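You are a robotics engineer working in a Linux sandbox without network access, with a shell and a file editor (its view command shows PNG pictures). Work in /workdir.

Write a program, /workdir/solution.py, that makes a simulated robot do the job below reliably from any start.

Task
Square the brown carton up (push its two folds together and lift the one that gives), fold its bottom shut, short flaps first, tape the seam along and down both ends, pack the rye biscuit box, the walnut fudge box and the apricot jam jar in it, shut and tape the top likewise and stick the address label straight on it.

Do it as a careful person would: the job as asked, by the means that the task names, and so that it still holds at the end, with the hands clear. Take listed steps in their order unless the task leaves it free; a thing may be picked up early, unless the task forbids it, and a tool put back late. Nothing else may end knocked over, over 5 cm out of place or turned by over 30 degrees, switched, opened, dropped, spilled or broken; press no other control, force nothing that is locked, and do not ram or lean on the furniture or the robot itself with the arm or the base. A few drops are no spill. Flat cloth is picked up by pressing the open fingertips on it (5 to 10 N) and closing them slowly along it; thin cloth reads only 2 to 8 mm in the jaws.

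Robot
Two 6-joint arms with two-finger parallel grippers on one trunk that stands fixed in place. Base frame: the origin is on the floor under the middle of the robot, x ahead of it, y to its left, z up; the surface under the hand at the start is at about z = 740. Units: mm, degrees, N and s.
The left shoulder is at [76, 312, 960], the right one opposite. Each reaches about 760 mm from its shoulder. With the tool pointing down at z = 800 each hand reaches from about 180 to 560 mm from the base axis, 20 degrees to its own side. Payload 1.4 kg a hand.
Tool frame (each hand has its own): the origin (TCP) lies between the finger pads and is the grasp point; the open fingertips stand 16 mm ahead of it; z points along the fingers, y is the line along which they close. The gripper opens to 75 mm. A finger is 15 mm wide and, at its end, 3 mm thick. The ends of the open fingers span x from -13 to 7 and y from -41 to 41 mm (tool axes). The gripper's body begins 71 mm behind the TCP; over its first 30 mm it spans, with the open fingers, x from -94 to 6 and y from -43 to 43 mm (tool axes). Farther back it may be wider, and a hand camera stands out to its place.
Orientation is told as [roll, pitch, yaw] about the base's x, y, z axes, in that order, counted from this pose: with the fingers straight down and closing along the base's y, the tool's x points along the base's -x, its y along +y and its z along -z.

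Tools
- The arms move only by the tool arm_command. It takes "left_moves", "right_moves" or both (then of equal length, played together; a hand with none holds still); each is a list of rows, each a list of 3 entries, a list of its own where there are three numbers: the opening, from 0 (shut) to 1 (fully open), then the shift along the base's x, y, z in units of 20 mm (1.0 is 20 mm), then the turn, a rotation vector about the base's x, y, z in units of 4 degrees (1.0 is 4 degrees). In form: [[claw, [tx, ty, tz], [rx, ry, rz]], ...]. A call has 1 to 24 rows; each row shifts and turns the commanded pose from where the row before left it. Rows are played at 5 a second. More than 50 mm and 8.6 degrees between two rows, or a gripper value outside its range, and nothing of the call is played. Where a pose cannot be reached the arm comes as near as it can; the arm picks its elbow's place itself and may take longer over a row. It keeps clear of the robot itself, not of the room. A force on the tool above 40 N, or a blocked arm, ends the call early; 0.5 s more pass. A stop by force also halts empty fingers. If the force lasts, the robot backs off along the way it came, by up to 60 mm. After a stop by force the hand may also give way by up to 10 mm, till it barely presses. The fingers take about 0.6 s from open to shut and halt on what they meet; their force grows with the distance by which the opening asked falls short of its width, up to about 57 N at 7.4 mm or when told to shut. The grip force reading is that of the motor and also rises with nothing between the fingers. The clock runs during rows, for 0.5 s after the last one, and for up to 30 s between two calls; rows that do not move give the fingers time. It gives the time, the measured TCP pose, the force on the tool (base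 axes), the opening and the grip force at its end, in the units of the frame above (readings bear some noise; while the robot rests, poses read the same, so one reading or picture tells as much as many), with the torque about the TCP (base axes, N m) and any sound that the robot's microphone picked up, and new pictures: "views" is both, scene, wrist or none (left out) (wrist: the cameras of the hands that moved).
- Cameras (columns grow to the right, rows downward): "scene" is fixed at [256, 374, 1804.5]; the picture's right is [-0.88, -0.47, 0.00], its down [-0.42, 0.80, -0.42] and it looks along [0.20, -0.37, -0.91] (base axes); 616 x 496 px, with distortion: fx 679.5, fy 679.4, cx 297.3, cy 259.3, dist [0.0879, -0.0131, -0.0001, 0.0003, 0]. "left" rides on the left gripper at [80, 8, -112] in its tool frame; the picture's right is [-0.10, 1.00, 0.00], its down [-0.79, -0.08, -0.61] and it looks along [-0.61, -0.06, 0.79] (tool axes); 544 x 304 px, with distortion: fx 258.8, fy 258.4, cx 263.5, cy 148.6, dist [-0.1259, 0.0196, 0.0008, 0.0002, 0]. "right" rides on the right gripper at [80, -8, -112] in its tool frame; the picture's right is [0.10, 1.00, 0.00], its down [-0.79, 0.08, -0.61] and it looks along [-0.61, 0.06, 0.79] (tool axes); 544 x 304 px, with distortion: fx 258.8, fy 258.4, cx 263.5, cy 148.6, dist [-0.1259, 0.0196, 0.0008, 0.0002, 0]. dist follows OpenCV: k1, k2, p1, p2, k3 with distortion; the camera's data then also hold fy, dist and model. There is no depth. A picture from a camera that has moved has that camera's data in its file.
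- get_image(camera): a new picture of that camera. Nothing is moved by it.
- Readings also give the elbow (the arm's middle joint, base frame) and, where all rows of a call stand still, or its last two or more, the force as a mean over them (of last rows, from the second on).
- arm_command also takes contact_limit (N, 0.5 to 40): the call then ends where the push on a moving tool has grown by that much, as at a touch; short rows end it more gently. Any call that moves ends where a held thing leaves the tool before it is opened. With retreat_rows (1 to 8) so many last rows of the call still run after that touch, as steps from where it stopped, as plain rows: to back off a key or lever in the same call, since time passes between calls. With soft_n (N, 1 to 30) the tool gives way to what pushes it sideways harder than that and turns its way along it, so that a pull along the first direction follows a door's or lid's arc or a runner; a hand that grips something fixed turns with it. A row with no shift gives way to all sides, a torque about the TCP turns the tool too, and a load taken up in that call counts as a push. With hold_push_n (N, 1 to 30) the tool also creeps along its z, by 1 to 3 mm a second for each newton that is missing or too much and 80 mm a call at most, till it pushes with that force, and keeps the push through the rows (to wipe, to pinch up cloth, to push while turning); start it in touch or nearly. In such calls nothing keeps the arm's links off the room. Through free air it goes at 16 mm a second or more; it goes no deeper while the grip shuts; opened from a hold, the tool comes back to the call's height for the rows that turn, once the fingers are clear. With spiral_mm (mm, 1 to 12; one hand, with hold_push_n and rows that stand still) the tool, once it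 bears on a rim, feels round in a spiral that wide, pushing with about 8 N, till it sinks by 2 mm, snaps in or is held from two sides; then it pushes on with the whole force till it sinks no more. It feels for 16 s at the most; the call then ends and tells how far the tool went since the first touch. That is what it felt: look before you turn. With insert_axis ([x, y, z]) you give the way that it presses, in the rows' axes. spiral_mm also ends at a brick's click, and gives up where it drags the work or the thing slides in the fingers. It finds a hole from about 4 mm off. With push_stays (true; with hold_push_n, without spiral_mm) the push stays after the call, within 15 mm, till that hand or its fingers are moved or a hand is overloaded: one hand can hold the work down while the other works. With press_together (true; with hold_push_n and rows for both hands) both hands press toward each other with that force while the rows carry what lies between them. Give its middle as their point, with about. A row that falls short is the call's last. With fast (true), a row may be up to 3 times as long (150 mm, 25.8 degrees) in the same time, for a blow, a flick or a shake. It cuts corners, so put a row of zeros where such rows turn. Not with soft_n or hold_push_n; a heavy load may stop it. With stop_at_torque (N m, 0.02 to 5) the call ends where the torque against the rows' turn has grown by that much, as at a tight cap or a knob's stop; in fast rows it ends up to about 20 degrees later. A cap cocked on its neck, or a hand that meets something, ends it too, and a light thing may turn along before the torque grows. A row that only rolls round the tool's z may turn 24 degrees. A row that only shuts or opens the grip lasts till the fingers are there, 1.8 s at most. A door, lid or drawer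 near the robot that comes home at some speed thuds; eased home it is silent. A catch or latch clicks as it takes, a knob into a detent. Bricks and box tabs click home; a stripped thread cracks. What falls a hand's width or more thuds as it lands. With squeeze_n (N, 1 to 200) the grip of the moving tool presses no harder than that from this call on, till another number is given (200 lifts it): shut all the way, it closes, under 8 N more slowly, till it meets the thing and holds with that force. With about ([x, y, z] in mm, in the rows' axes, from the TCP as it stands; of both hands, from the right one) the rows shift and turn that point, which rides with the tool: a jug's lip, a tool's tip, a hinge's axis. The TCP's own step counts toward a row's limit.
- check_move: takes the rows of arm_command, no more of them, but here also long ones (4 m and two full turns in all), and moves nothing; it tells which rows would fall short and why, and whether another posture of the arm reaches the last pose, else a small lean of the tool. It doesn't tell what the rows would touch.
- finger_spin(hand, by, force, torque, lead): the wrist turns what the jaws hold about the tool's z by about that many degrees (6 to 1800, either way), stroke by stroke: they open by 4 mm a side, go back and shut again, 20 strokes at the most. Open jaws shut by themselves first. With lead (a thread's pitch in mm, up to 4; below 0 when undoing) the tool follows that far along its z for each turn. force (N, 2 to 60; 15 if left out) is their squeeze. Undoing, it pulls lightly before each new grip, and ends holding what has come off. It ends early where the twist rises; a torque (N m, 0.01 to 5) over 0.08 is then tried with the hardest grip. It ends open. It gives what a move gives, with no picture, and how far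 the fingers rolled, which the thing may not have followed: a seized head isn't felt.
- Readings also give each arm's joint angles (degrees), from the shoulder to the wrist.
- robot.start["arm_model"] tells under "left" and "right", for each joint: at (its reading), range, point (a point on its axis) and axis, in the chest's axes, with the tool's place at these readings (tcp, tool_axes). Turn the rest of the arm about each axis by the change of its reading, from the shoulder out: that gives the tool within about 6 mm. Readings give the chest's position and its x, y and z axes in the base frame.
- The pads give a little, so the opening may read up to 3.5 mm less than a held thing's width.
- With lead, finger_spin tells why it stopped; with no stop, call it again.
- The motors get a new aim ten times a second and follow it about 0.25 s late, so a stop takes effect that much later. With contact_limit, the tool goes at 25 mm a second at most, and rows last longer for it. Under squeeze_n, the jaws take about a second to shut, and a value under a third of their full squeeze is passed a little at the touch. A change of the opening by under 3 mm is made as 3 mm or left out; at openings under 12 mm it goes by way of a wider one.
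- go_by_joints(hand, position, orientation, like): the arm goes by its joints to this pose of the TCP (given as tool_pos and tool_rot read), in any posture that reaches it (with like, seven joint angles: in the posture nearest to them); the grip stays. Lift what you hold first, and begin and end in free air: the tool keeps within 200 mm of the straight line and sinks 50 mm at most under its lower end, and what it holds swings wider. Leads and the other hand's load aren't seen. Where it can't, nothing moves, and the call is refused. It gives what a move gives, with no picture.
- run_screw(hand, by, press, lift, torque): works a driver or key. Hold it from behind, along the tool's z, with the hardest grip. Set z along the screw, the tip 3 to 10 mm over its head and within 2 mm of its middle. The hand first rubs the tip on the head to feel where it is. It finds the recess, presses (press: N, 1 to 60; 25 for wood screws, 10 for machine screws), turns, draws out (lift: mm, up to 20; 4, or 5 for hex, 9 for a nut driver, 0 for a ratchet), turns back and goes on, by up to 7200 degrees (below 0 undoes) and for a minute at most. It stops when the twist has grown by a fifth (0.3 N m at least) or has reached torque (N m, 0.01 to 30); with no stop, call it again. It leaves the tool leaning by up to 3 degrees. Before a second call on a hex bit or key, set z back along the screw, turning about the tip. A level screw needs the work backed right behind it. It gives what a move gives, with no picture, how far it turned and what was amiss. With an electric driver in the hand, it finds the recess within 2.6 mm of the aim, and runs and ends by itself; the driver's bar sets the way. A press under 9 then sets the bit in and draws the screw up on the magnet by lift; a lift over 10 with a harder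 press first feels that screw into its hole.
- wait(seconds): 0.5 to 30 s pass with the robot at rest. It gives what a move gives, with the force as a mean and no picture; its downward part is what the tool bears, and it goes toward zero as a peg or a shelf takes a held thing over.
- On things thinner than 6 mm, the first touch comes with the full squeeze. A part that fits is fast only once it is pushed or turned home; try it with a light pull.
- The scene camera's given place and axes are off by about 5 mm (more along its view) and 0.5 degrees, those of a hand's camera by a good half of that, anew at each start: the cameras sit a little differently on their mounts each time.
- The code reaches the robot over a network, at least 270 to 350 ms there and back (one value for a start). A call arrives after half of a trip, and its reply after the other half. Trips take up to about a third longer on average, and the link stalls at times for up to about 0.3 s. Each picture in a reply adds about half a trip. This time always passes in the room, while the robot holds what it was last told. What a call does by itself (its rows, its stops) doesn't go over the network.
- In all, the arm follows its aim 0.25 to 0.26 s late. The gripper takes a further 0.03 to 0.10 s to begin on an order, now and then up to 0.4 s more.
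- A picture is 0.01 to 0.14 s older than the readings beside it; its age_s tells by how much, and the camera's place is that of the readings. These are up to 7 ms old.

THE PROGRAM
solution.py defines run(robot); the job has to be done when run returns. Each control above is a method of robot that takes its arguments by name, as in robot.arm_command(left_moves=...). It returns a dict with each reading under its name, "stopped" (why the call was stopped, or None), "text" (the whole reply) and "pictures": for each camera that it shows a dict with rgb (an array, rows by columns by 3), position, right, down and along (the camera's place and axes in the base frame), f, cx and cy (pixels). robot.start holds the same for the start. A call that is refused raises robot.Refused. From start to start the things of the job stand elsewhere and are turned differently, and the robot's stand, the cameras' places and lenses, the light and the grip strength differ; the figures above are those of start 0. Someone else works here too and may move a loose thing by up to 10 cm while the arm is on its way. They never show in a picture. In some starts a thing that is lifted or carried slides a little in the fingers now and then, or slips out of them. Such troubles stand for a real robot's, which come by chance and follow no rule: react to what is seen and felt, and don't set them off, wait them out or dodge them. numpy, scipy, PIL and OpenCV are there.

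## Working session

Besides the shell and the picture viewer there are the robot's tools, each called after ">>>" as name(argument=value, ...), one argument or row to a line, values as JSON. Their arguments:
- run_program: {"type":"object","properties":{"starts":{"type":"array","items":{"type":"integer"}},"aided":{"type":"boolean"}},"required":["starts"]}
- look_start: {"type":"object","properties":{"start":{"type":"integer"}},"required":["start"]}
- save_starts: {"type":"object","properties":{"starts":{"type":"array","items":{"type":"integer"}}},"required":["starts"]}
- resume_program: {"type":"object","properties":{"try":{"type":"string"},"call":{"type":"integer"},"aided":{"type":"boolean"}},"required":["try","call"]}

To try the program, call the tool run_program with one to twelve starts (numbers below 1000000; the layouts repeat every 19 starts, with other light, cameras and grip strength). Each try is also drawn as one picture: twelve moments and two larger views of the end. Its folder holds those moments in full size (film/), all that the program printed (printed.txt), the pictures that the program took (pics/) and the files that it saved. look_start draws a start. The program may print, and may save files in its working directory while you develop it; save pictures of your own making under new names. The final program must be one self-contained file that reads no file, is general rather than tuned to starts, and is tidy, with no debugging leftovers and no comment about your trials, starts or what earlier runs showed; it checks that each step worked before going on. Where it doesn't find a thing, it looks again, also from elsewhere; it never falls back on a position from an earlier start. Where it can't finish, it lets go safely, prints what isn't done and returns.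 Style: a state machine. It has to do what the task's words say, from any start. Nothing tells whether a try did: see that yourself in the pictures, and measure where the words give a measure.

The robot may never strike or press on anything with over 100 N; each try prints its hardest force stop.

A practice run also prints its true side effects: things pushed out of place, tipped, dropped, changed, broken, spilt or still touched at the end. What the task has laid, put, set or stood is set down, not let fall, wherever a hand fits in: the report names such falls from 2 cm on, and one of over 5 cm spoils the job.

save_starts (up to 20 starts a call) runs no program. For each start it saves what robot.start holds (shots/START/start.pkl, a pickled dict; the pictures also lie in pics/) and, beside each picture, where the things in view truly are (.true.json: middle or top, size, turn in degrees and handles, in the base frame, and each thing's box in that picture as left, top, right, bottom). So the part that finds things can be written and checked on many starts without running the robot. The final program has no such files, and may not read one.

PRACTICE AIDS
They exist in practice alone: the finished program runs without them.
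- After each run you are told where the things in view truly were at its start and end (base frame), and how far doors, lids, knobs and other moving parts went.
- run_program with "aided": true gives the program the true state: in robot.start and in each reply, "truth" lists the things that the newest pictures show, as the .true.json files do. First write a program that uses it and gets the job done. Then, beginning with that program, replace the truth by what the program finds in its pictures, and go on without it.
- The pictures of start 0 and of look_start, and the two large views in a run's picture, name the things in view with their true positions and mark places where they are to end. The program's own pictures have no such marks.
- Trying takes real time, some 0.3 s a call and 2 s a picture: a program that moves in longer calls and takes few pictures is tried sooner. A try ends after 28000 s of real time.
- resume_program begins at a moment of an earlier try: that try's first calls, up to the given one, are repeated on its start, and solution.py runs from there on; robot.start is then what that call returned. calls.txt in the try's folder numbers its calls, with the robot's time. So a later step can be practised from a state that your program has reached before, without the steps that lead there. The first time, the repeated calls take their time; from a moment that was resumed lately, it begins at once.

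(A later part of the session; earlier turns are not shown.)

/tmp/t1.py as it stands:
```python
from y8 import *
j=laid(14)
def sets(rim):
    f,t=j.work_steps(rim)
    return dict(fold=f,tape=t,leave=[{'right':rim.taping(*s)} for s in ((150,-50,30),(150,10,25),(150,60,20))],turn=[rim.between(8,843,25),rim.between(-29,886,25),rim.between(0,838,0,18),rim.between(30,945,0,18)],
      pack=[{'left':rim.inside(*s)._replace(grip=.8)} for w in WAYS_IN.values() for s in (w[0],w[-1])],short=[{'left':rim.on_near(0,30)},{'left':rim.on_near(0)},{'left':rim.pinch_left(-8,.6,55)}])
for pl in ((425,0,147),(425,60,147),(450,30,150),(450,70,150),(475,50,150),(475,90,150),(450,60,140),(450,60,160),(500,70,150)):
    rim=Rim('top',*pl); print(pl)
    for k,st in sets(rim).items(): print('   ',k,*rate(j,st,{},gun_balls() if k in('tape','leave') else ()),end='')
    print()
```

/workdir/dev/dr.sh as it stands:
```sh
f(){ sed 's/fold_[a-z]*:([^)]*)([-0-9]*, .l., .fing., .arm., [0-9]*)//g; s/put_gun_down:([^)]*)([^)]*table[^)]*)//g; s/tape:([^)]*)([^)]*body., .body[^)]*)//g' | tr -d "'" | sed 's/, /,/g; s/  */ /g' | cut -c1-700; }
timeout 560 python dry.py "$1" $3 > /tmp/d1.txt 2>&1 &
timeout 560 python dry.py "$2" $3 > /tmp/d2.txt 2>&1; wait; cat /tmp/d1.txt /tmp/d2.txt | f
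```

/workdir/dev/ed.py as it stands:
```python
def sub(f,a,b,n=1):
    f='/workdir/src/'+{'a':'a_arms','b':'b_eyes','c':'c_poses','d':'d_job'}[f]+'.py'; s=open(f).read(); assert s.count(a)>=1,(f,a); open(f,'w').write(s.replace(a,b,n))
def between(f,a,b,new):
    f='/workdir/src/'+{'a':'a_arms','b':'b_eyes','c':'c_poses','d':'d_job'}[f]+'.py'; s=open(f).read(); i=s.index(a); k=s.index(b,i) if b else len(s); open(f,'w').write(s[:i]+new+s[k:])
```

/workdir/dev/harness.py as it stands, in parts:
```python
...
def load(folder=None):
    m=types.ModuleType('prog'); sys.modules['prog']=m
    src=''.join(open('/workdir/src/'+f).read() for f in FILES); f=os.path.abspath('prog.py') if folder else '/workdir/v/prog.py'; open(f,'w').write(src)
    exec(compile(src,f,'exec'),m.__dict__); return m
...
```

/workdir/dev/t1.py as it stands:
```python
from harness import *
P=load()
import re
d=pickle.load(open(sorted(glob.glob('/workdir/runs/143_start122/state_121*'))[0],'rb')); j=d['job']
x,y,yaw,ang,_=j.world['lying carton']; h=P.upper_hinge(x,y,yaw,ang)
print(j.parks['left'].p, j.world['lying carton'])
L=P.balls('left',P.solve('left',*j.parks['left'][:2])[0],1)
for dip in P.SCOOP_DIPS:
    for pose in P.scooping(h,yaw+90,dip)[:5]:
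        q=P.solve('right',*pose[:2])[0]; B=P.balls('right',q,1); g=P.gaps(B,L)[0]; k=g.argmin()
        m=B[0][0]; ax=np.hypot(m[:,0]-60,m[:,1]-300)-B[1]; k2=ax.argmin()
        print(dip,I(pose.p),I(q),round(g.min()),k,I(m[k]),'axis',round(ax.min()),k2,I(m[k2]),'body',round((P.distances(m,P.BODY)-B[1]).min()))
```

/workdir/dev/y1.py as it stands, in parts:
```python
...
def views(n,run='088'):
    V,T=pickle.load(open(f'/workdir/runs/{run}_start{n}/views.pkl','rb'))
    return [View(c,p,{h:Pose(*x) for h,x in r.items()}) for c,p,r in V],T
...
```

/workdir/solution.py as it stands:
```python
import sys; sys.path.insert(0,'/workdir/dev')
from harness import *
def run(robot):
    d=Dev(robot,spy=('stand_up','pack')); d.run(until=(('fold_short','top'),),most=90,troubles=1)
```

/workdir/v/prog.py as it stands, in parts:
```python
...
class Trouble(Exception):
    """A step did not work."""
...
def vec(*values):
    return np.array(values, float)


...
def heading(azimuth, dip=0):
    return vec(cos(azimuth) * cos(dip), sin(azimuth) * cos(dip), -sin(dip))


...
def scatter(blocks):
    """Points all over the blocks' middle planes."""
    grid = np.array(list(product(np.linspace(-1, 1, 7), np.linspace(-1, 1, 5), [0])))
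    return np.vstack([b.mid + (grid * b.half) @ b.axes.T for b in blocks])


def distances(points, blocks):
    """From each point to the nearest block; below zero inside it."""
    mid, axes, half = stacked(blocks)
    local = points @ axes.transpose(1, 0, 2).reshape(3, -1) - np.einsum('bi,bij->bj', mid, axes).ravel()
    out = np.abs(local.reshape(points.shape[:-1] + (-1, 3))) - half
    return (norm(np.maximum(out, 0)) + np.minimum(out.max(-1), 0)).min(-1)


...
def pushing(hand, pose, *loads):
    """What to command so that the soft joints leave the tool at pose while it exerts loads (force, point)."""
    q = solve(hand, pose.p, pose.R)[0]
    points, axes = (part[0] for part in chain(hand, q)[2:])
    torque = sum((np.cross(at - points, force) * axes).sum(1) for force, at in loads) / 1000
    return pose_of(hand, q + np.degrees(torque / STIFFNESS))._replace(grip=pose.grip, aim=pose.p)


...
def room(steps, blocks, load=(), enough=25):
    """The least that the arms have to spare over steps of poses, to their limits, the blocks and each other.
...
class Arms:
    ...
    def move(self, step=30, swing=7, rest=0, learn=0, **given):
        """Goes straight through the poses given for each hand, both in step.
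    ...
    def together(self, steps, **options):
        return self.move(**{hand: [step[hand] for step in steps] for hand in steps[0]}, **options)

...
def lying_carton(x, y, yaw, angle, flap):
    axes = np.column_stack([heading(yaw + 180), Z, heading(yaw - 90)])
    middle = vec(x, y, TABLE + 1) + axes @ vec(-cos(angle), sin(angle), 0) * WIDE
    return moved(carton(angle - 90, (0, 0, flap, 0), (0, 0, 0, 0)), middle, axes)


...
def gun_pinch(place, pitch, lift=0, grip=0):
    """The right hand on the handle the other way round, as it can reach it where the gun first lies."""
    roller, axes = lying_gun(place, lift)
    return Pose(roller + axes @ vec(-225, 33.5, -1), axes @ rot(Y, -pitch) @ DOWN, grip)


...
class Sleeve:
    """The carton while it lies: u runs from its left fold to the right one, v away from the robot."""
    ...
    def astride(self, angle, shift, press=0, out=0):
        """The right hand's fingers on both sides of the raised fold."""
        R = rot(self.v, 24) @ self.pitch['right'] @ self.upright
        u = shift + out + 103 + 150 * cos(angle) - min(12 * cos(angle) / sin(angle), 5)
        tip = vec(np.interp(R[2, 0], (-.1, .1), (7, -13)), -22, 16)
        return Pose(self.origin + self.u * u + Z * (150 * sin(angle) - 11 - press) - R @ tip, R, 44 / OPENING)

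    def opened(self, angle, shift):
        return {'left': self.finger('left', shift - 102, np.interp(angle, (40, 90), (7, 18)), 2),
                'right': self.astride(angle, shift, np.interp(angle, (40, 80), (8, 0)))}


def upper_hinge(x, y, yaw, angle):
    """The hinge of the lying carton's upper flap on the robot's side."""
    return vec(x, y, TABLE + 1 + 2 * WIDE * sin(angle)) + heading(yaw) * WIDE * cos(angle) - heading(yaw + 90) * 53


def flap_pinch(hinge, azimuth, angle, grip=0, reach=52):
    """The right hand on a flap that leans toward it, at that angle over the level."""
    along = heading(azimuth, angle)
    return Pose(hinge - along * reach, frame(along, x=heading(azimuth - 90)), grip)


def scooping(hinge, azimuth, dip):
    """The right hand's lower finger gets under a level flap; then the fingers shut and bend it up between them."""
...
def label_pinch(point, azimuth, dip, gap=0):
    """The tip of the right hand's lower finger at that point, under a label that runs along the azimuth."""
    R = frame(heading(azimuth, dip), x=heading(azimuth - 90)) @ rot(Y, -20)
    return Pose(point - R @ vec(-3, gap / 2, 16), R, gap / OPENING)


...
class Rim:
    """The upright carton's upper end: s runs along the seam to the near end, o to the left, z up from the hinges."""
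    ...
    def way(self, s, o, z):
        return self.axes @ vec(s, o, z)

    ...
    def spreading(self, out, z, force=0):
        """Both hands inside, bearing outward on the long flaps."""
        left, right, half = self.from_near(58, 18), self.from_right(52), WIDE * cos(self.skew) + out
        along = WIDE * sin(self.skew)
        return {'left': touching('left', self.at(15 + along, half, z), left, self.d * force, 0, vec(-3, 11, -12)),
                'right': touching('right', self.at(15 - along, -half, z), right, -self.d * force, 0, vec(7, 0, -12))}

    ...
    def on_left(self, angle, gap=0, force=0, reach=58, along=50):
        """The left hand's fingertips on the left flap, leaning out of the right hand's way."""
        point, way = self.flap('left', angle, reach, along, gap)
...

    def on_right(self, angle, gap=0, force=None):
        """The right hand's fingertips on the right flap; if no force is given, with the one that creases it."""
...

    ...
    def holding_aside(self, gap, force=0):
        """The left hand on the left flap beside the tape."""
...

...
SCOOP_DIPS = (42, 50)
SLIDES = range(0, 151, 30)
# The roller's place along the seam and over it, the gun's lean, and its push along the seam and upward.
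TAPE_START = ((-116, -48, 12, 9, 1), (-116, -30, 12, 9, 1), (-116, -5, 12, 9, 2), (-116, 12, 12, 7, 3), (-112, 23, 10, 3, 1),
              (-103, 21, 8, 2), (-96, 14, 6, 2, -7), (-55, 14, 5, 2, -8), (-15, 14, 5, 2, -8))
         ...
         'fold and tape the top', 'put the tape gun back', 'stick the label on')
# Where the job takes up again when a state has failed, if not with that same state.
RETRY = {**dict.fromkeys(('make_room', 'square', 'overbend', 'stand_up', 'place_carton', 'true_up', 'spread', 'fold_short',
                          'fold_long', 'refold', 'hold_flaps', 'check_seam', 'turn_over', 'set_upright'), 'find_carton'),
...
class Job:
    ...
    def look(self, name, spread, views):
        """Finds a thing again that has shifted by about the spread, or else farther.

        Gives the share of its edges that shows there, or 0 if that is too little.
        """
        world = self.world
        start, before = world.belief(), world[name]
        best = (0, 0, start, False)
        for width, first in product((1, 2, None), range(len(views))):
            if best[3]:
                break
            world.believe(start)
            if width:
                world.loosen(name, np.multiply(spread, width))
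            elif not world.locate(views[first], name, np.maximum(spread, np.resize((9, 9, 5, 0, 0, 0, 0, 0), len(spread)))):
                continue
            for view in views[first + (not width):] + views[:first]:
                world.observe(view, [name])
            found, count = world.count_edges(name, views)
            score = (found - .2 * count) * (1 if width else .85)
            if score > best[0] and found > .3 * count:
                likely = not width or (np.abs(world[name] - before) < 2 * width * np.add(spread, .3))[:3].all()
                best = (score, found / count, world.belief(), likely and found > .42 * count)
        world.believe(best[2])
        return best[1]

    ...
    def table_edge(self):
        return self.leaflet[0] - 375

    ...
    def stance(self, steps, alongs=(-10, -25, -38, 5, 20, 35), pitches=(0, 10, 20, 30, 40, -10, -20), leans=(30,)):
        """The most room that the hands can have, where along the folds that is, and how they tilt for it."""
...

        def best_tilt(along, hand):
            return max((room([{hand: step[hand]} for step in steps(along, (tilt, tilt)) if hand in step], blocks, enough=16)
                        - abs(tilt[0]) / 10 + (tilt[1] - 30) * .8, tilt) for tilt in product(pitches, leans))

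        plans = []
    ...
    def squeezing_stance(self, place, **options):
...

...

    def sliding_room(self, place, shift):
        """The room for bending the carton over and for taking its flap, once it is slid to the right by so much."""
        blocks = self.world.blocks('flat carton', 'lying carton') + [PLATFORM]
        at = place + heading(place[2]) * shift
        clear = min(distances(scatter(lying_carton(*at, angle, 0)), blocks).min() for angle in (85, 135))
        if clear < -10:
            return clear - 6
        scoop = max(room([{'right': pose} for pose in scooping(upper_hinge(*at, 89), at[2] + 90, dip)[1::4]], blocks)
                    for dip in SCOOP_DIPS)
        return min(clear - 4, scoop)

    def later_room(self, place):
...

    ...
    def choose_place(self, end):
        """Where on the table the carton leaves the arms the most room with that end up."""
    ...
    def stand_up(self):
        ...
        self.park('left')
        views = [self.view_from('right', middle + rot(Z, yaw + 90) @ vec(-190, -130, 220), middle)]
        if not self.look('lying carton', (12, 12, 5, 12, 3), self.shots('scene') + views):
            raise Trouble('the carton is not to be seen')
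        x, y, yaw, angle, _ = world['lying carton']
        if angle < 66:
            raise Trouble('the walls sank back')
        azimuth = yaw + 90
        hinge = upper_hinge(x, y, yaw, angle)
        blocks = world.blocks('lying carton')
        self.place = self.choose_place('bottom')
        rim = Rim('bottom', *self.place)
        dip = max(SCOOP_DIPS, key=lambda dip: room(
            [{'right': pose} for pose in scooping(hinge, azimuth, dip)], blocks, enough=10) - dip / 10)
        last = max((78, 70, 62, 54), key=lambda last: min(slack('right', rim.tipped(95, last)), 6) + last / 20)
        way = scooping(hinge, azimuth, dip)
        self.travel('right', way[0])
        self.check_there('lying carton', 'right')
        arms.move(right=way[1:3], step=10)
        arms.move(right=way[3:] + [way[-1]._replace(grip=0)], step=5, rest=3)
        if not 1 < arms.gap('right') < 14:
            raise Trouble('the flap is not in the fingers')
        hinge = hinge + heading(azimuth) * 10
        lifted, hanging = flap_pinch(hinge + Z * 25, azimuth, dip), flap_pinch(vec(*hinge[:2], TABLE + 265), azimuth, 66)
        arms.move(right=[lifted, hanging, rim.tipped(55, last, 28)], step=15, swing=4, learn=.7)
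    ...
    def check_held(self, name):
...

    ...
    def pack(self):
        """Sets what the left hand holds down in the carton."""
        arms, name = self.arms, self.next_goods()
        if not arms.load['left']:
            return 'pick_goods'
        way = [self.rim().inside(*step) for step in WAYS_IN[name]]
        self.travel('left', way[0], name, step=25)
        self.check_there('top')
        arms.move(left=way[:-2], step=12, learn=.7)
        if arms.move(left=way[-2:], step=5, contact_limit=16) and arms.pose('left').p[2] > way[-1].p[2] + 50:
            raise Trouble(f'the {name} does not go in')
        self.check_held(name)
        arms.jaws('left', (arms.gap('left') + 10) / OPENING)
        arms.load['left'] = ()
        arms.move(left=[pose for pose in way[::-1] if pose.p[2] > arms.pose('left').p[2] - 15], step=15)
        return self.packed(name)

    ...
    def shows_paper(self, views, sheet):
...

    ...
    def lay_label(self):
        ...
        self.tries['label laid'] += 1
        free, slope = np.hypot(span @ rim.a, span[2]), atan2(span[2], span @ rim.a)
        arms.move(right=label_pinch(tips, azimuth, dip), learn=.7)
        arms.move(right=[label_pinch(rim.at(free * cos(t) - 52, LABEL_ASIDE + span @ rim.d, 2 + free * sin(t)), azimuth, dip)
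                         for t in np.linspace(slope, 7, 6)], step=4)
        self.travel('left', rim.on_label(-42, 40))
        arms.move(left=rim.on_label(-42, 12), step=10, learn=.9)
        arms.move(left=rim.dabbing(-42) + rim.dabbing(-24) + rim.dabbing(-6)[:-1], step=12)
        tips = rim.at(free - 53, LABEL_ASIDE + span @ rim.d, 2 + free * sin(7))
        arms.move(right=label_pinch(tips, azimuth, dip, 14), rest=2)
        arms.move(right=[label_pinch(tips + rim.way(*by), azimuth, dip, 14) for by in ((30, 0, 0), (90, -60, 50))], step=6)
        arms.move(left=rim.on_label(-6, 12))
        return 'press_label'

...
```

```bash
cd /workdir/dev; ls ../runs/143_start122/ | tr '\n' ' '; sed -i "s/state_121\*/state_12*/" t1.py; timeout 100 python t1.py
```

```text
calls.txt film film.png log.txt pics printed.txt prog.py solution.py state_107_277.7_266_30.pkl state_120_293.1_266_144.pkl state_124_299.5_266_126.pkl state_133_328.1_266_-575.pkl state_147_367.1_266_143.pkl state_40_119.4_270_-579.pkl state_66_173.2_339_41.pkl state_95_230.3_351_-59.pkl states.txt views.pkl [270. 520. 955.] [348.2 137.1 -99.   92.   -0.3]
42 (215,161,964) (86,70,14,102,138,7) 62 25 (147,225,1025) axis 67 34 (98,203,1139) body 24
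42 (215,161,915) (86,75,14,97,138,7) 42 32 (99,210,1023) axis 55 34 (99,216,1097) body 0
42 (240,157,905) (83,76,14,93,138,3) 44 32 (124,213,1015) axis 69 34 (125,216,1089) body 7
42 (239,157,897) (83,76,14,92,138,3) 41 32 (123,215,1007) axis 67 34 (123,218,1081) body 1
42 (239,157,894) (83,77,14,92,138,3) 40 32 (123,216,1004) axis 66 34 (123,219,1078) body -3
50 (219,160,963) (83,68,14,100,130,3) 69 18 (156,221,994) axis 82 34 (118,195,1153) body 33
50 (219,160,914) (83,73,14,95,130,3) 52 32 (119,208,1037) axis 71 34 (120,210,1111) body 2
50 (245,156,904) (80,74,14,92,130,-1) 58 32 (145,209,1029) axis 87 32 (145,209,1029) body 12
50 (238,157,901) (81,74,14,92,130,0) 53 32 (138,210,1027) axis 82 34 (138,211,1101) body 5
50 (238,157,897) (81,75,14,92,130,0) 52 32 (139,211,1023) axis 81 34 (139,212,1097) body 3
```

View /workdir/runs/143_start122/pics/172_scene.png

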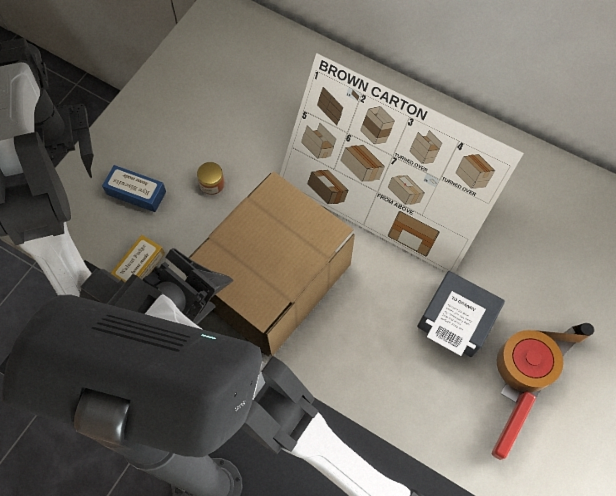

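```bash
cd /workdir/dev; cat > t1.py <<'E'
from harness import *
P=load()
for f in ('state_40_','state_66_','state_95_'):
    d=pickle.load(open(glob.glob('/workdir/runs/143_start122/'+f+'*')[0],'rb')); j=d['job']
    name=[n for n in j.world.things if 'carton' in n][0]
    place=j.world[name][:3]; print(f,name,j.world[name], [round(j.sliding_room(place,s)) for s in P.SLIDES], round(j.squeezing_stance(place)[0]), j.place, j.tries)
start=j.world[name][3]
for shift in P.SLIDES:
    def steps(*stance):
        sleeve = P.Sleeve(*place, *stance)
        return [sleeve.opened(start, 0), sleeve.opened(90, 0), sleeve.opened(90, shift),{'right': sleeve.astride(135, shift, 8)}]
    at=place+P.heading(place[2])*shift
    blocks=j.world.blocks('flat carton', 'lying carton') + [P.PLATFORM]
    print(shift,j.stance(steps, (-30, 0, 30), (0, 15, 30, -15), (30, 18)),[round(P.distances(P.scatter(P.lying_carton(*at, angle, 0)), blocks).min()) for angle in (85, 135)],
      [round(P.room([{'right': pose} for pose in P.scooping(P.upper_hinge(*at, 89), at[2] + 90, dip)[1::4]], blocks)) for dip in (42,50,58,66)])
print(j.leaflet, j.table_edge())
E
timeout 200 python t1.py
```

```text
state_40_ flat carton [323.2 127.2 -85.1] [-7, -4, -2, -2, -2, -1] 3 None Counter({('begun', 'survey'): 1})
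state_66_ flat carton [352.  189.  -95.1] [-48, -27, 6, 4, 2, 0] 14 [347.7 194.9 -85.9] Counter({('begun', 'make_room'): 2, ('begun', 'survey'): 1, ('drawn', 'flat'): 1})
state_95_ lying carton [353.2 189.6 -95.6  30.4   0.1] [-51, -27, 7, 4, 2, 1] 13 [352.9 190.7 -95.1] Counter({('begun', 'make_room'): 2, ('begun', 'survey'): 1, ('drawn', 'flat'): 1, ('begun', 'square'): 1, 'squeezed': 1})
0 (14.083333333333334, 0, ((15, 30), (15, 30))) [44, 9] [-51, -56, -66, -76]
30 (14.083333333333334, 0, ((15, 30), (0, 30))) [46, 30] [-27, -27, -32, -43]
60 (14.083333333333334, 0, ((15, 30), (0, 30))) [49, 49] [3, 7, -14, -27]
90 (14.083333333333334, 0, ((15, 30), (0, 30))) [51, 51] [3, 4, 10, 13]
120 (14.083333333333334, 0, ((15, 30), (0, 30))) [54, 54] [0, 2, 8, 11]
150 (14.083333333333334, 0, ((15, 30), (0, 30))) [57, 57] [-3, 1, 7, 9]
[544.  40. -90.] 169.0
```

```bash
cd /workdir; grep -h " pack " runs/141_start110/log.txt | head -6 | cut -c1-120; echo; for f in runs/141*/log.txt; do grep " pack " $f | sed -n '3p;8p;13p' | awk '{printf "%s %s %s | ", $5,$6,$7}'; echo; done; grep -n "GOODS =" -A2 src/b_eyes.py; awk '{if(NR>1)printf "%s:%.1f%s ",$1,$2-p,substr($4,1,1); p=$2}' runs/142_start124/calls.txt | tr ' ' '\n' | sed -n 245,300p | tr '\n' ' '
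```

```text
364 pack t852 |l (-7,-1,134) e(-2,-1,-3) F(2,0,-1) g54 
366 pack t856 |l (-12,19,12) e(-2,-3,-3) F(-3,0,0) g54 
367 pack t860 |l (-14,33,-65) e(0,-3,0) F(4,-1,3) g54 
368 pack t862 |l (-14,34,-67) e(0,-3,-1) F(4,-1,3) g64 
369 pack t866 |l (-5,1,135) e(-2,-1,-5) F(-6,-1,1) g64 
380 pack t890 |l (-7,-1,132) e(-2,-1,-5) F(6,0,-3) g52 

(-14,34,-66) e(1,0,1) F(0,0,3) | (-13,-30,-66) e(3,-1,2) F(0,0,3) | (-65,-1,-67) e(3,-1,1) F(4,0,2) | 
(-14,35,-65) e(1,1,1) F(0,-1,4) | (-15,-30,-67) e(1,3,0) F(1,0,3) | (-61,0,-69) e(4,2,-2) F(3,0,3) | 
(-15,34,-65) e(0,-3,1) F(1,-2,2) | (-13,-31,-67) e(2,-3,1) F(-1,0,3) | (-64,-2,-67) e(2,-5,0) F(2,0,2) | 
(-15,33,-66) e(1,-2,1) F(0,-1,2) | (-14,-30,-64) e(3,1,1) F(1,0,3) | (-62,-1,-68) e(4,-1,-3) F(1,0,2) | 
(-16,33,-65) e(0,-1,1) F(1,0,1) | (-14,-31,-65) e(3,1,1) F(3,0,3) | (-61,-1,-68) e(4,0,-2) F(4,1,6) | 
(-15,34,-64) e(1,1,2) F(-2,-1,5) | (-14,-30,-63) e(2,2,3) F(1,-1,5) | (-62,0,-68) e(2,2,-3) F(4,0,2) | 
(-19,34,-60) e(-3,-1,5) F(-3,-2,10) | (-12,-31,-65) e(2,0,0) F(3,0,4) | (-63,1,-67) e(3,1,-3) F(2,0,5) | 
(-16,33,-66) e(0,-1,0) F(6,0,3) | (-13,-32,-64) e(2,-1,5) F(0,0,5) | (-65,0,-66) e(0,1,2) F(1,-1,3) | 
(-14,33,-65) e(0,-3,0) F(4,-1,3) | (-14,-31,-65) e(0,-2,0) F(0,0,3) | (-63,-1,-67) e(0,-2,-3) F(1,1,3) | 
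(-15,35,-65) e(1,0,0) F(-3,-1,4) | (-13,-31,-66) e(3,0,-2) F(6,1,5) | (-63,-1,-68) e(2,-1,-4) F(0,0,2) | 

(-16,34,-64) e(-3,-3,-3) F(-2,-1,3) | (-14,-32,-66) e(-1,-2,-4) F(1,0,3) | (-63,0,-67) e(-3,-2,-5) F(1,0,2) | 
229:GOODS = {'rye biscuit box': (115, 55, 40), 'walnut fudge box': (105, 52, 36), 'apricot jam jar': (54, 54, 50)}
230-RYE, FUDGE, JAR = GOODS
231-COLOURS = {RYE: 'blue', FUDGE: 'yellow', JAR: 'yellow'}
246:1.4a 247:5.2a 248:1.9a 249:2.2a 250:4.1a 251:2.6a 252:6.1a 253:2.8a 254:2.0a 255:3.7a 256:1.2a 257:1.6a 258:2.2a 259:5.6a 260:0.3g 261:3.9a 262:0.3g 263:0.5g 264:13.4a 265:3.9a 266:0.3g 267:0.5g 268:0.5g 269:2.5a 270:4.0a 271:4.2a 272:1.9a 273:3.2a 274:2.9a 275:1.6a 276:3.9a 277:3.2a 278:1.4a 279:3.3a 280:2.8a 281:2.3a 282:3.4a 283:0.3g 284:3.4a 285:0.3g 286:0.5g 287:10.7a 288:0.3g 289:0.6g 290:0.4g 291:2.8a 292:1.8a 293:1.4a 294:1.0a 295:1.7a 296:1.8a 297:1.1a 298:0.3g 299:4.1a 300:0.3g 301:0.5g 
```

```bash
cd /workdir/dev; cat > e.py <<'E'
from ed import *
sub('d','''        scoop = max(room([{'right': pose} for pose in scooping(upper_hinge(*at, 89), at[2] + 90, dip)[1::4]], blocks)
                    for dip in SCOOP_DIPS)
        return min(clear - 4, scoop)
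''','''        scoop = max(room([{'right': pose} for x, y, yaw in (at, at + SLIDE_ERROR)
                          for pose in scooping(upper_hinge(x, y, yaw, 89), yaw + 90, dip)[1::4]], blocks)
                    for dip in SCOOP_DIPS)
        return min(clear - 4, scoop)
''')
sub('d','''SLIDES = range(0, 151, 30)
''','''SLIDES = range(0, 151, 30)
SLIDE_ERROR = vec(0, 12, -4)  # a slid carton may stay this far toward the edge of the right hand's reach
''')
sub('d','''        hinge = upper_hinge(x, y, yaw, angle)
        blocks = world.blocks('lying carton')
        self.place = self.choose_place('bottom')
        rim = Rim('bottom', *self.place)
        dip = max(SCOOP_DIPS, key=lambda dip: room(
            [{'right': pose} for pose in scooping(hinge, azimuth, dip)], blocks, enough=10) - dip / 10)
''','''        hinge = upper_hinge(x, y, yaw, angle)
        blocks = world.blocks('lying carton')
        spare, dip = max((room([{'right': pose} for pose in scooping(hinge, azimuth, dip)], blocks, enough=10)
                          - dip / 10, dip) for dip in SCOOP_DIPS)
        if spare < -18 and self.later_room(vec(x, y, yaw)) > spare + 12 and self.tries['begun', 'overbend'] < 3:
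            return 'overbend'
        self.place = self.choose_place('bottom')
        rim = Rim('bottom', *self.place)
''')
sub('d','''        if arms.move(left=way[-2:], step=5, contact_limit=16) and arms.pose('left').p[2] > way[-1].p[2] + 50:
            raise Trouble(f'the {name} does not go in')
        self.check_held(name)
''','''        for along in (0, 9, -7):
            down = [pose._replace(p=pose.p + self.rim().a * along) for pose in way[-2:]]
            arms.move(left=down, step=5, contact_limit=16)
            height = arms.pose('left').p[2] - way[-1].p[2]
            if height < 18:
                break
        if height > 45:
            raise Trouble(f'the {name} does not go in')
        self.check_held(name)
''')
E
python e.py; cat > t1.py <<'E'
from harness import *
P=load()
for f in ('state_95_','state_107_'):
    d=pickle.load(open(glob.glob('/workdir/runs/143_start122/'+f+'*')[0],'rb')); j=d['job']
    name=[n for n in j.world.things if 'carton' in n][0]
    place=j.world[name][:3]; print(f,name,j.world[name], [round(j.sliding_room(place,s)) for s in P.SLIDES])
E
timeout 100 python t1.py; cd ..; awk 'length>120{print FILENAME":"FNR": "$0}' src/*.py
```

```text
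state_95_ lying carton [353.2 189.6 -95.6  30.4   0.1] [-90, -56, -27, 4, 2, 1]
state_107_ lying carton [347.4 129.9 -95.6  89.    0. ] [-27, 4, 2, 1, -1, -2]
src/c_poses.py:57:     """The left hand on one of the goods, swung by so much from its length; leaning off the robot, it takes the middle."""
src/c_poses.py:235:         return pushing('right', Pose(self.at(-38.5, -36, z) - R @ vec(7, -38.5, 16), R, 1), (-Z * force, self.at(0, -36, z)))
src/d_job.py:12: FURTHER_VIEWS = (((400, 450, 1060), (430, 460, 740)), ((330, 80, 1080), (650, -30, 820)), ((300, 340, 1050), (320, 360, 740)),
src/d_job.py:25: TAPE_START = ((-116, -48, 12, 9, 1), (-116, -30, 12, 9, 1), (-116, -5, 12, 9, 2), (-116, 12, 12, 7, 3), (-112, 23, 10, 3, 1),
src/d_job.py:34: WAYS_IN[JAR] = [(-40, 0, 975, 60), (-42, 0, 930, 60), (-60, 0, 905, 60), (-62, 0, 860, 59), (-62, 0, 820, 55), (-62, 0, 777, 54)]
src/d_job.py:40: RETRY = {**dict.fromkeys(('make_room', 'square', 'overbend', 'stand_up', 'place_carton', 'true_up', 'spread', 'fold_short',
src/d_job.py:41:                           'fold_long', 'refold', 'hold_flaps', 'check_seam', 'turn_over', 'set_upright'), 'find_carton'),
src/d_job.py:129:             elif not world.locate(views[first], name, np.maximum(spread, np.resize((9, 9, 5, 0, 0, 0, 0, 0), len(spread)))):
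src/d_job.py:252:             return max((room([{hand: step[hand]} for step in steps(along, (tilt, tilt)) if hand in step], blocks, enough=16)
src/d_job.py:452:             return min(spare, self.sliding_room(place, shift)) - abs(shift - np.clip(place[1] + 60, 0, 150)) / 25, shift, stance
src/d_job.py:466:             arms.move(right=[sleeve.astride(angle, 0) for angle in np.linspace(90, start, 6)] + [sleeve.astride(start, 0, -60)], step=12)
src/d_job.py:486:                    {'left': rim.on_left(90, 2, 24), 'right': rim.on_right(-12, 25)}, {'right': rim.on_right(90, force=13)}]
src/d_job.py:543:         lifted, hanging = flap_pinch(hinge + Z * 25, azimuth, dip), flap_pinch(vec(*hinge[:2], TABLE + 265), azimuth, 66)
src/d_job.py:627:         arms.together([rim.spreading(*step) for step in ((0, 75), (20, 72, 3.5), (40, 64, 4), (-5, 75), (-5, 125))], step=8)
src/d_job.py:681:         arms.move(left=[rim.pinch_left(28, .3, 45), Pose(rim.at(130, 105, 75), rim.on_left(0).R, 0), rim.on_left(14, 12)],
src/d_job.py:683:         arms.move(left=[rim.on_left(angle, 1, force) for angle, force in ((24, 1), (40, 4), (56, 6), (73, 6), (90, 8))], step=7)
src/d_job.py:726:         spare, pitch = max((room([{'right': gun_pinch(place, pitch, lift, .7)} for place in places[::3] for lift in (0, 70)],
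src/d_job.py:741:         best = max((home * (1, 1, 0) + step for step in product((-60, -20, 30), (-70, -20, 20), (45, 65, 85))), key=merit)
src/d_job.py:848:         arms.move(left=[rim.holding(30), Pose(rim.holding(80).p + rim.way(35, 30, 0)), rim.holding_aside(45)], step=15, learn=.8)
src/d_job.py:1132:             if not (self.look('label', (6, 6, 6, 4, 5), views) or self.shows_paper(views[1:], MODELS['label'](*world['label'])[0])):
src/d_job.py:1146:         arms.move(right=[label_pinch(rim.at(free * cos(t) - 52, LABEL_ASIDE + span @ rim.d, 2 + free * sin(t)), azimuth, dip)
src/d_job.py:1153:         arms.move(right=[label_pinch(tips + rim.way(*by), azimuth, dip, 14) for by in ((30, 0, 0), (90, -60, 50))], step=6)
src/d_job.py:1207:         last = next((world[name] for name in CARTONS if name in world.things), known.get('lying carton', known['flat carton']))
src/d_job.py:1218:             guesses = [('carton on end', place - heading(place[2] + way) * 42 + Z * way, (14, 14, 5)) for way in (0, 180)]
```

```bash
cd /workdir/dev; cat > e.py <<'E'
from ed import *
sub('c','''"""The left hand on one of the goods, swung by so much from its length; leaning off the robot, it takes the middle."""''',
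 '''"""The left hand on one of the goods, swung by so much from its length; if it leans, it takes the middle."""''')
sub('c','''        return pushing('right', Pose(self.at(-38.5, -36, z) - R @ vec(7, -38.5, 16), R, 1), (-Z * force, self.at(0, -36, z)))''',
'''        pose = Pose(self.at(-38.5, -36, z) - R @ vec(7, -38.5, 16), R, 1)
        return pushing('right', pose, (-Z * force, self.at(0, -36, z)))''')
sub('d','''FURTHER_VIEWS = (((400, 450, 1060), (430, 460, 740)), ((330, 80, 1080), (650, -30, 820)), ((300, 340, 1050), (320, 360, 740)),
                 ((470, 330, 1050), (540, 340, 740)), ((370, 530, 1050), (430, 570, 740)))''',
'''FURTHER_VIEWS = (((400, 450, 1060), (430, 460, 740)), ((330, 80, 1080), (650, -30, 820)),
                 ((300, 340, 1050), (320, 360, 740)), ((470, 330, 1050), (540, 340, 740)),
                 ((370, 530, 1050), (430, 570, 740)))''')
sub('d','''(-116, 12, 12, 7, 3), (-112, 23, 10, 3, 1),
              (-103, 21, 8, 2),''','''(-116, 12, 12, 7, 3),
              (-112, 23, 10, 3, 1), (-103, 21, 8, 2),''')
sub('d','''(-60, 0, 905, 60), (-62, 0, 860, 59), (-62, 0, 820, 55), (-62, 0, 777, 54)]

''','''(-60, 0, 905, 60),
                (-62, 0, 860, 59), (-62, 0, 820, 55), (-62, 0, 777, 54)]
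''')
sub('d','''RETRY = {**dict.fromkeys(('make_room', 'square', 'overbend', 'stand_up', 'place_carton', 'true_up', 'spread', 'fold_short',
                          'fold_long', 'refold', 'hold_flaps', 'check_seam', 'turn_over', 'set_upright'), 'find_carton'),
         'tape': 'regrip_gun', 'lay_label': 'find_label'}''',
'''CARTON_STATES = ('make_room', 'square', 'overbend', 'stand_up', 'place_carton', 'true_up', 'spread', 'fold_short',
                 'fold_long', 'refold', 'hold_flaps', 'check_seam', 'turn_over', 'set_upright')
RETRY = {**dict.fromkeys(CARTON_STATES, 'find_carton'), 'tape': 'regrip_gun', 'lay_label': 'find_label'}''')
sub('d','''# Where the job takes up again when a state has failed, if not with that same state.
CARTON_STATES''','''CARTON_STATES''')
sub('d','''RETRY = {**''','''# Where the job takes up again when a state has failed, if not with that same state.
RETRY = {**''')
sub('d','''        best = (0, 0, start, False)
''','''        best = (0, 0, start, False)
        found_within = np.maximum(spread, np.resize((9, 9, 5, 0, 0, 0, 0, 0), len(spread)))
''')
sub('d','''name, np.maximum(spread, np.resize((9, 9, 5, 0, 0, 0, 0, 0), len(spread)))):''','''name, found_within):''')
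sub('d','''        def best_tilt(along, hand):
            return max((room([{hand: step[hand]} for step in steps(along, (tilt, tilt)) if hand in step], blocks, enough=16)
                        - abs(tilt[0]) / 10 + (tilt[1] - 30) * .8, tilt) for tilt in product(pitches, leans))
''','''        def merit(along, hand, pitch, lean):
            own = [{hand: step[hand]} for step in steps(along, [(pitch, lean)] * 2) if hand in step]
            return room(own, blocks, enough=16) - abs(pitch) / 10 + (lean - 30) * .8

        def best_tilt(along, hand):
            return max((merit(along, hand, *tilt), tilt) for tilt in product(pitches, leans))
''')
sub('d','''            return min(spare, self.sliding_room(place, shift)) - abs(shift - np.clip(place[1] + 60, 0, 150)) / 25, shift, stance''',
'''            off_middle = abs(shift - np.clip(place[1] + 60, 0, 150))
            return min(spare, self.sliding_room(place, shift)) - off_middle / 25, shift, stance''')
sub('d','''np.linspace(90, start, 6)] + [sleeve.astride(start, 0, -60)], step=12)''','''np.linspace(90, start, 6)]
                      + [sleeve.astride(start, 0, -60)], step=12)''')
sub('d','''rim.on_right(-12, 25)}, {'right': rim.on_right(90, force=13)}]''','''rim.on_right(-12, 25)},
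                   {'right': rim.on_right(90, force=13)}]''')
sub('d','''        lifted, hanging = flap_pinch(hinge + Z * 25, azimuth, dip), flap_pinch(vec(*hinge[:2], TABLE + 265), azimuth, 66)''',
'''        lifted = flap_pinch(hinge + Z * 25, azimuth, dip)
        hanging = flap_pinch(vec(*hinge[:2], TABLE + 265), azimuth, 66)''')
sub('d','''        arms.together([rim.spreading(*step) for step in ((0, 75), (20, 72, 3.5), (40, 64, 4), (-5, 75), (-5, 125))], step=8)''',
'''        steps = ((0, 75), (20, 72, 3.5), (40, 64, 4), (-5, 75), (-5, 125))
        arms.together([rim.spreading(*step) for step in steps], step=8)''')
sub('d','''rim.on_left(0).R, 0), rim.on_left(14, 12)],
                  step=15, learn=.7)''','''rim.on_left(0).R, 0),
                        rim.on_left(14, 12)], step=15, learn=.7)''')
sub('d','''        arms.move(left=[rim.on_left(angle, 1, force) for angle, force in ((24, 1), (40, 4), (56, 6), (73, 6), (90, 8))], step=7)''',
'''        arms.move(left=[rim.on_left(angle, 1, force) for angle, force in (
            (24, 1), (40, 4), (56, 6), (73, 6), (90, 8))], step=7)''')
sub('d','''        spare, pitch = max((room([{'right': gun_pinch(place, pitch, lift, .7)} for place in places[::3] for lift in (0, 70)],
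                                 blocks, enough=12) - abs(pitch) / 10, pitch) for pitch in (0, 15, 30, -15))
''','''
        def merit(pitch):
            steps = [{'right': gun_pinch(place, pitch, lift, .7)} for place in places[::3] for lift in (0, 70)]
            return room(steps, blocks, enough=12) - abs(pitch) / 10

        spare, pitch = max((merit(pitch), pitch) for pitch in (0, 15, 30, -15))
''')
sub('d','''        best = max((home * (1, 1, 0) + step for step in product((-60, -20, 30), (-70, -20, 20), (45, 65, 85))), key=merit)''',
'''        steps = product((-60, -20, 30), (-70, -20, 20), (45, 65, 85))
        best = max((home * (1, 1, 0) + step for step in steps), key=merit)''')
sub('d','''rim.way(35, 30, 0)), rim.holding_aside(45)], step=15, learn=.8)''','''rim.way(35, 30, 0)), rim.holding_aside(45)],
                  step=15, learn=.8)''')
sub('d','''            if not (self.look('label', (6, 6, 6, 4, 5), views) or self.shows_paper(views[1:], MODELS['label'](*world['label'])[0])):''',
'''            if not (self.look('label', (6, 6, 6, 4, 5), views)
                    or self.shows_paper(views[1:], MODELS['label'](*world['label'])[0])):''')
sub('d','''        arms.move(right=[label_pinch(rim.at(free * cos(t) - 52, LABEL_ASIDE + span @ rim.d, 2 + free * sin(t)), azimuth, dip)
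                         for t in np.linspace(slope, 7, 6)], step=4)''',
'''        across = LABEL_ASIDE + span @ rim.d
        arms.move(right=[label_pinch(rim.at(free * cos(t) - 52, across, 2 + free * sin(t)), azimuth, dip)
                         for t in np.linspace(slope, 7, 6)], step=4)''')
sub('d','''        tips = rim.at(free - 53, LABEL_ASIDE + span @ rim.d, 2 + free * sin(7))''','''        tips = rim.at(free - 53, across, 2 + free * sin(7))''')
sub('d','''        arms.move(right=[label_pinch(tips + rim.way(*by), azimuth, dip, 14) for by in ((30, 0, 0), (90, -60, 50))], step=6)''',
'''        arms.move(right=[label_pinch(tips + rim.way(*by), azimuth, dip, 14) for by in ((30, 0, 0), (90, -60, 50))],
                  step=6)''')
sub('d','''        last = next((world[name] for name in CARTONS if name in world.things), known.get('lying carton', known['flat carton']))''',
'''        last = next((known[name] for name in CARTONS if name in world.things),
                    known.get('lying carton', known['flat carton']))''')
sub('d','''            guesses = [('carton on end', place - heading(place[2] + way) * 42 + Z * way, (14, 14, 5)) for way in (0, 180)]''',
'''            guesses = [('carton on end', place - heading(place[2] + way) * 42 + Z * way, (14, 14, 5))
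                       for way in (0, 180)]''')
E
python e.py; cd ..; awk 'length>120{print FILENAME":"FNR": "$0}' src/*.py; cd dev; timeout 500 bash dr.sh "range(0,19,2)" "range(1,19,2)" | cut -c1-150 | tail -22; cp stub_aided.py ../solution.py; cat ../solution.py
```

```text
0 0 [454. 40. 150.] 3422 r(474,175,-97)0 w(352,171,-72)0 pick_goods:(1,l,6,1828)(41,l,fing,table,1819) w(412,261,-72)0 stop:(1,l,4,3373)(42,l,upper,bo
2 0 [435. 15. 148.5] 3301 stop:(1,l,4,3251)(42,l,upper,body,3246) (0,0,0)
4 0 [435. 48. 153.] 3498 w(269,373,120)6 r(388,397,87)0 a(472,416,-69)0 tape:(13,r,6,1140)(-1,l,upper,arm,1322) turn_over:(8,l,4,1489)(1,r,cam,feeder,
6 0 [435. 40. 150.] 3368 r(452,360,74)0 stand_up:(1,r,4,356)(24,r,fing,body,322) stop:(1,l,4,3320)(42,l,upper,body,3315) (0,0,0) r(452,450,74)
8 0 [410. 22. 150.] 3521 r(366,346,100)0 a(466,367,-105)0 tape:(16,l,4,1344)(-11,r,wrist,body,1286) w(228,386,-2)30 w(258,386,-27)0 fold_short:(16,l,3
10 0 [435. 15. 148.5] 3219 stop:(1,l,4,3171)(42,l,upper,body,3166) (0,0,0)
12 0 [448. 32. 150.] 3346 r(523,358,-103)0 (-45,8,-28) r(523,448,-78)
14 0 [416. -10. 144.] 3636 w(223,294,-80)6 r(333,250,-179)6 a(456,313,-113)0 make_room:(8,l,4,170)(-5,l,fing,body,70) (49,89,-17) r(393,430,-179) w(25
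16 0 [435. 15. 148.5] 3333 make_room:(16,r,4,29)(1,r,fing,feeder,83) stop:(1,l,4,3285)(42,l,upper,body,3280) (-4,-31,11)
18 0 [429. 55. 150.] 3336 overbend:(15,l,4,193)(-1,r,fing,feeder,124) tape:(9,r,6,946)(0,r,wrist,body,1126) stop:(1,l,4,3287)(42,l,upper,body,3283) (0
1 0 [410. 5. 144.] 3511 r(361,370,61)0 a(464,309,-80)0 tape:(16,l,4,1338)(-1,r,wrist,body,1280) w(221,379,-113)12 pick_goods:(15,l,4,1900)(2,l,fing,bo
3 0 [435. 15. 148.5] 3224 stop:(1,l,4,3174)(42,l,upper,body,3169) (0,0,0)
5 0 [410. 5. 144.] 3497 r(416,293,-73)0 a(513,317,-59)0 tape:(14,r,6,1120)(1,r,wrist,body,1300) stop:(1,l,4,3450)(42,l,upper,body,3446) (30,37,10) r(3
7 0 [435. 15. 148.5] 3360 w(305,212,-80)0 r(400,240,-90)0 stop:(1,l,4,3312)(42,l,upper,body,3307) (0,0,0) r(400,300,-90) w(275,242,-105)
9 0 [435. 32. 150.] 3410 r(463,439,-89)0 stop:(1,l,4,3363)(42,l,upper,body,3358) (-30,21,-15) r(463,499,-89)
11 0 [435. 15. 148.5] 3222 stop:(1,l,4,3174)(42,l,upper,body,3169) (0,0,0)
13 0 [435. 22. 150.] 3286 stop:(1,l,4,3240)(42,l,upper,body,3234) (0,0,0)
15 0 [435. 15. 148.5] 3239 stop:(1,l,4,3189)(42,l,upper,body,3184) (0,0,0)
17 0 [435. 40. 150.] 3384 stand_up:(1,r,4,348)(15,r,fing,body,311) stop:(1,l,4,3331)(42,l,upper,body,3326) (-2,-10,7)
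import sys; sys.path.insert(0,'/workdir/dev')
from harness import *
def run(robot): Dev(robot,spy=('stand_up',)).run(most=90,troubles=4)
```

```bash
cd /workdir; sed -i "s/spy=('stand_up',)/spy=()/" solution.py; cp solution.py dev/stub_aided.py
```

```text
(no output)
```

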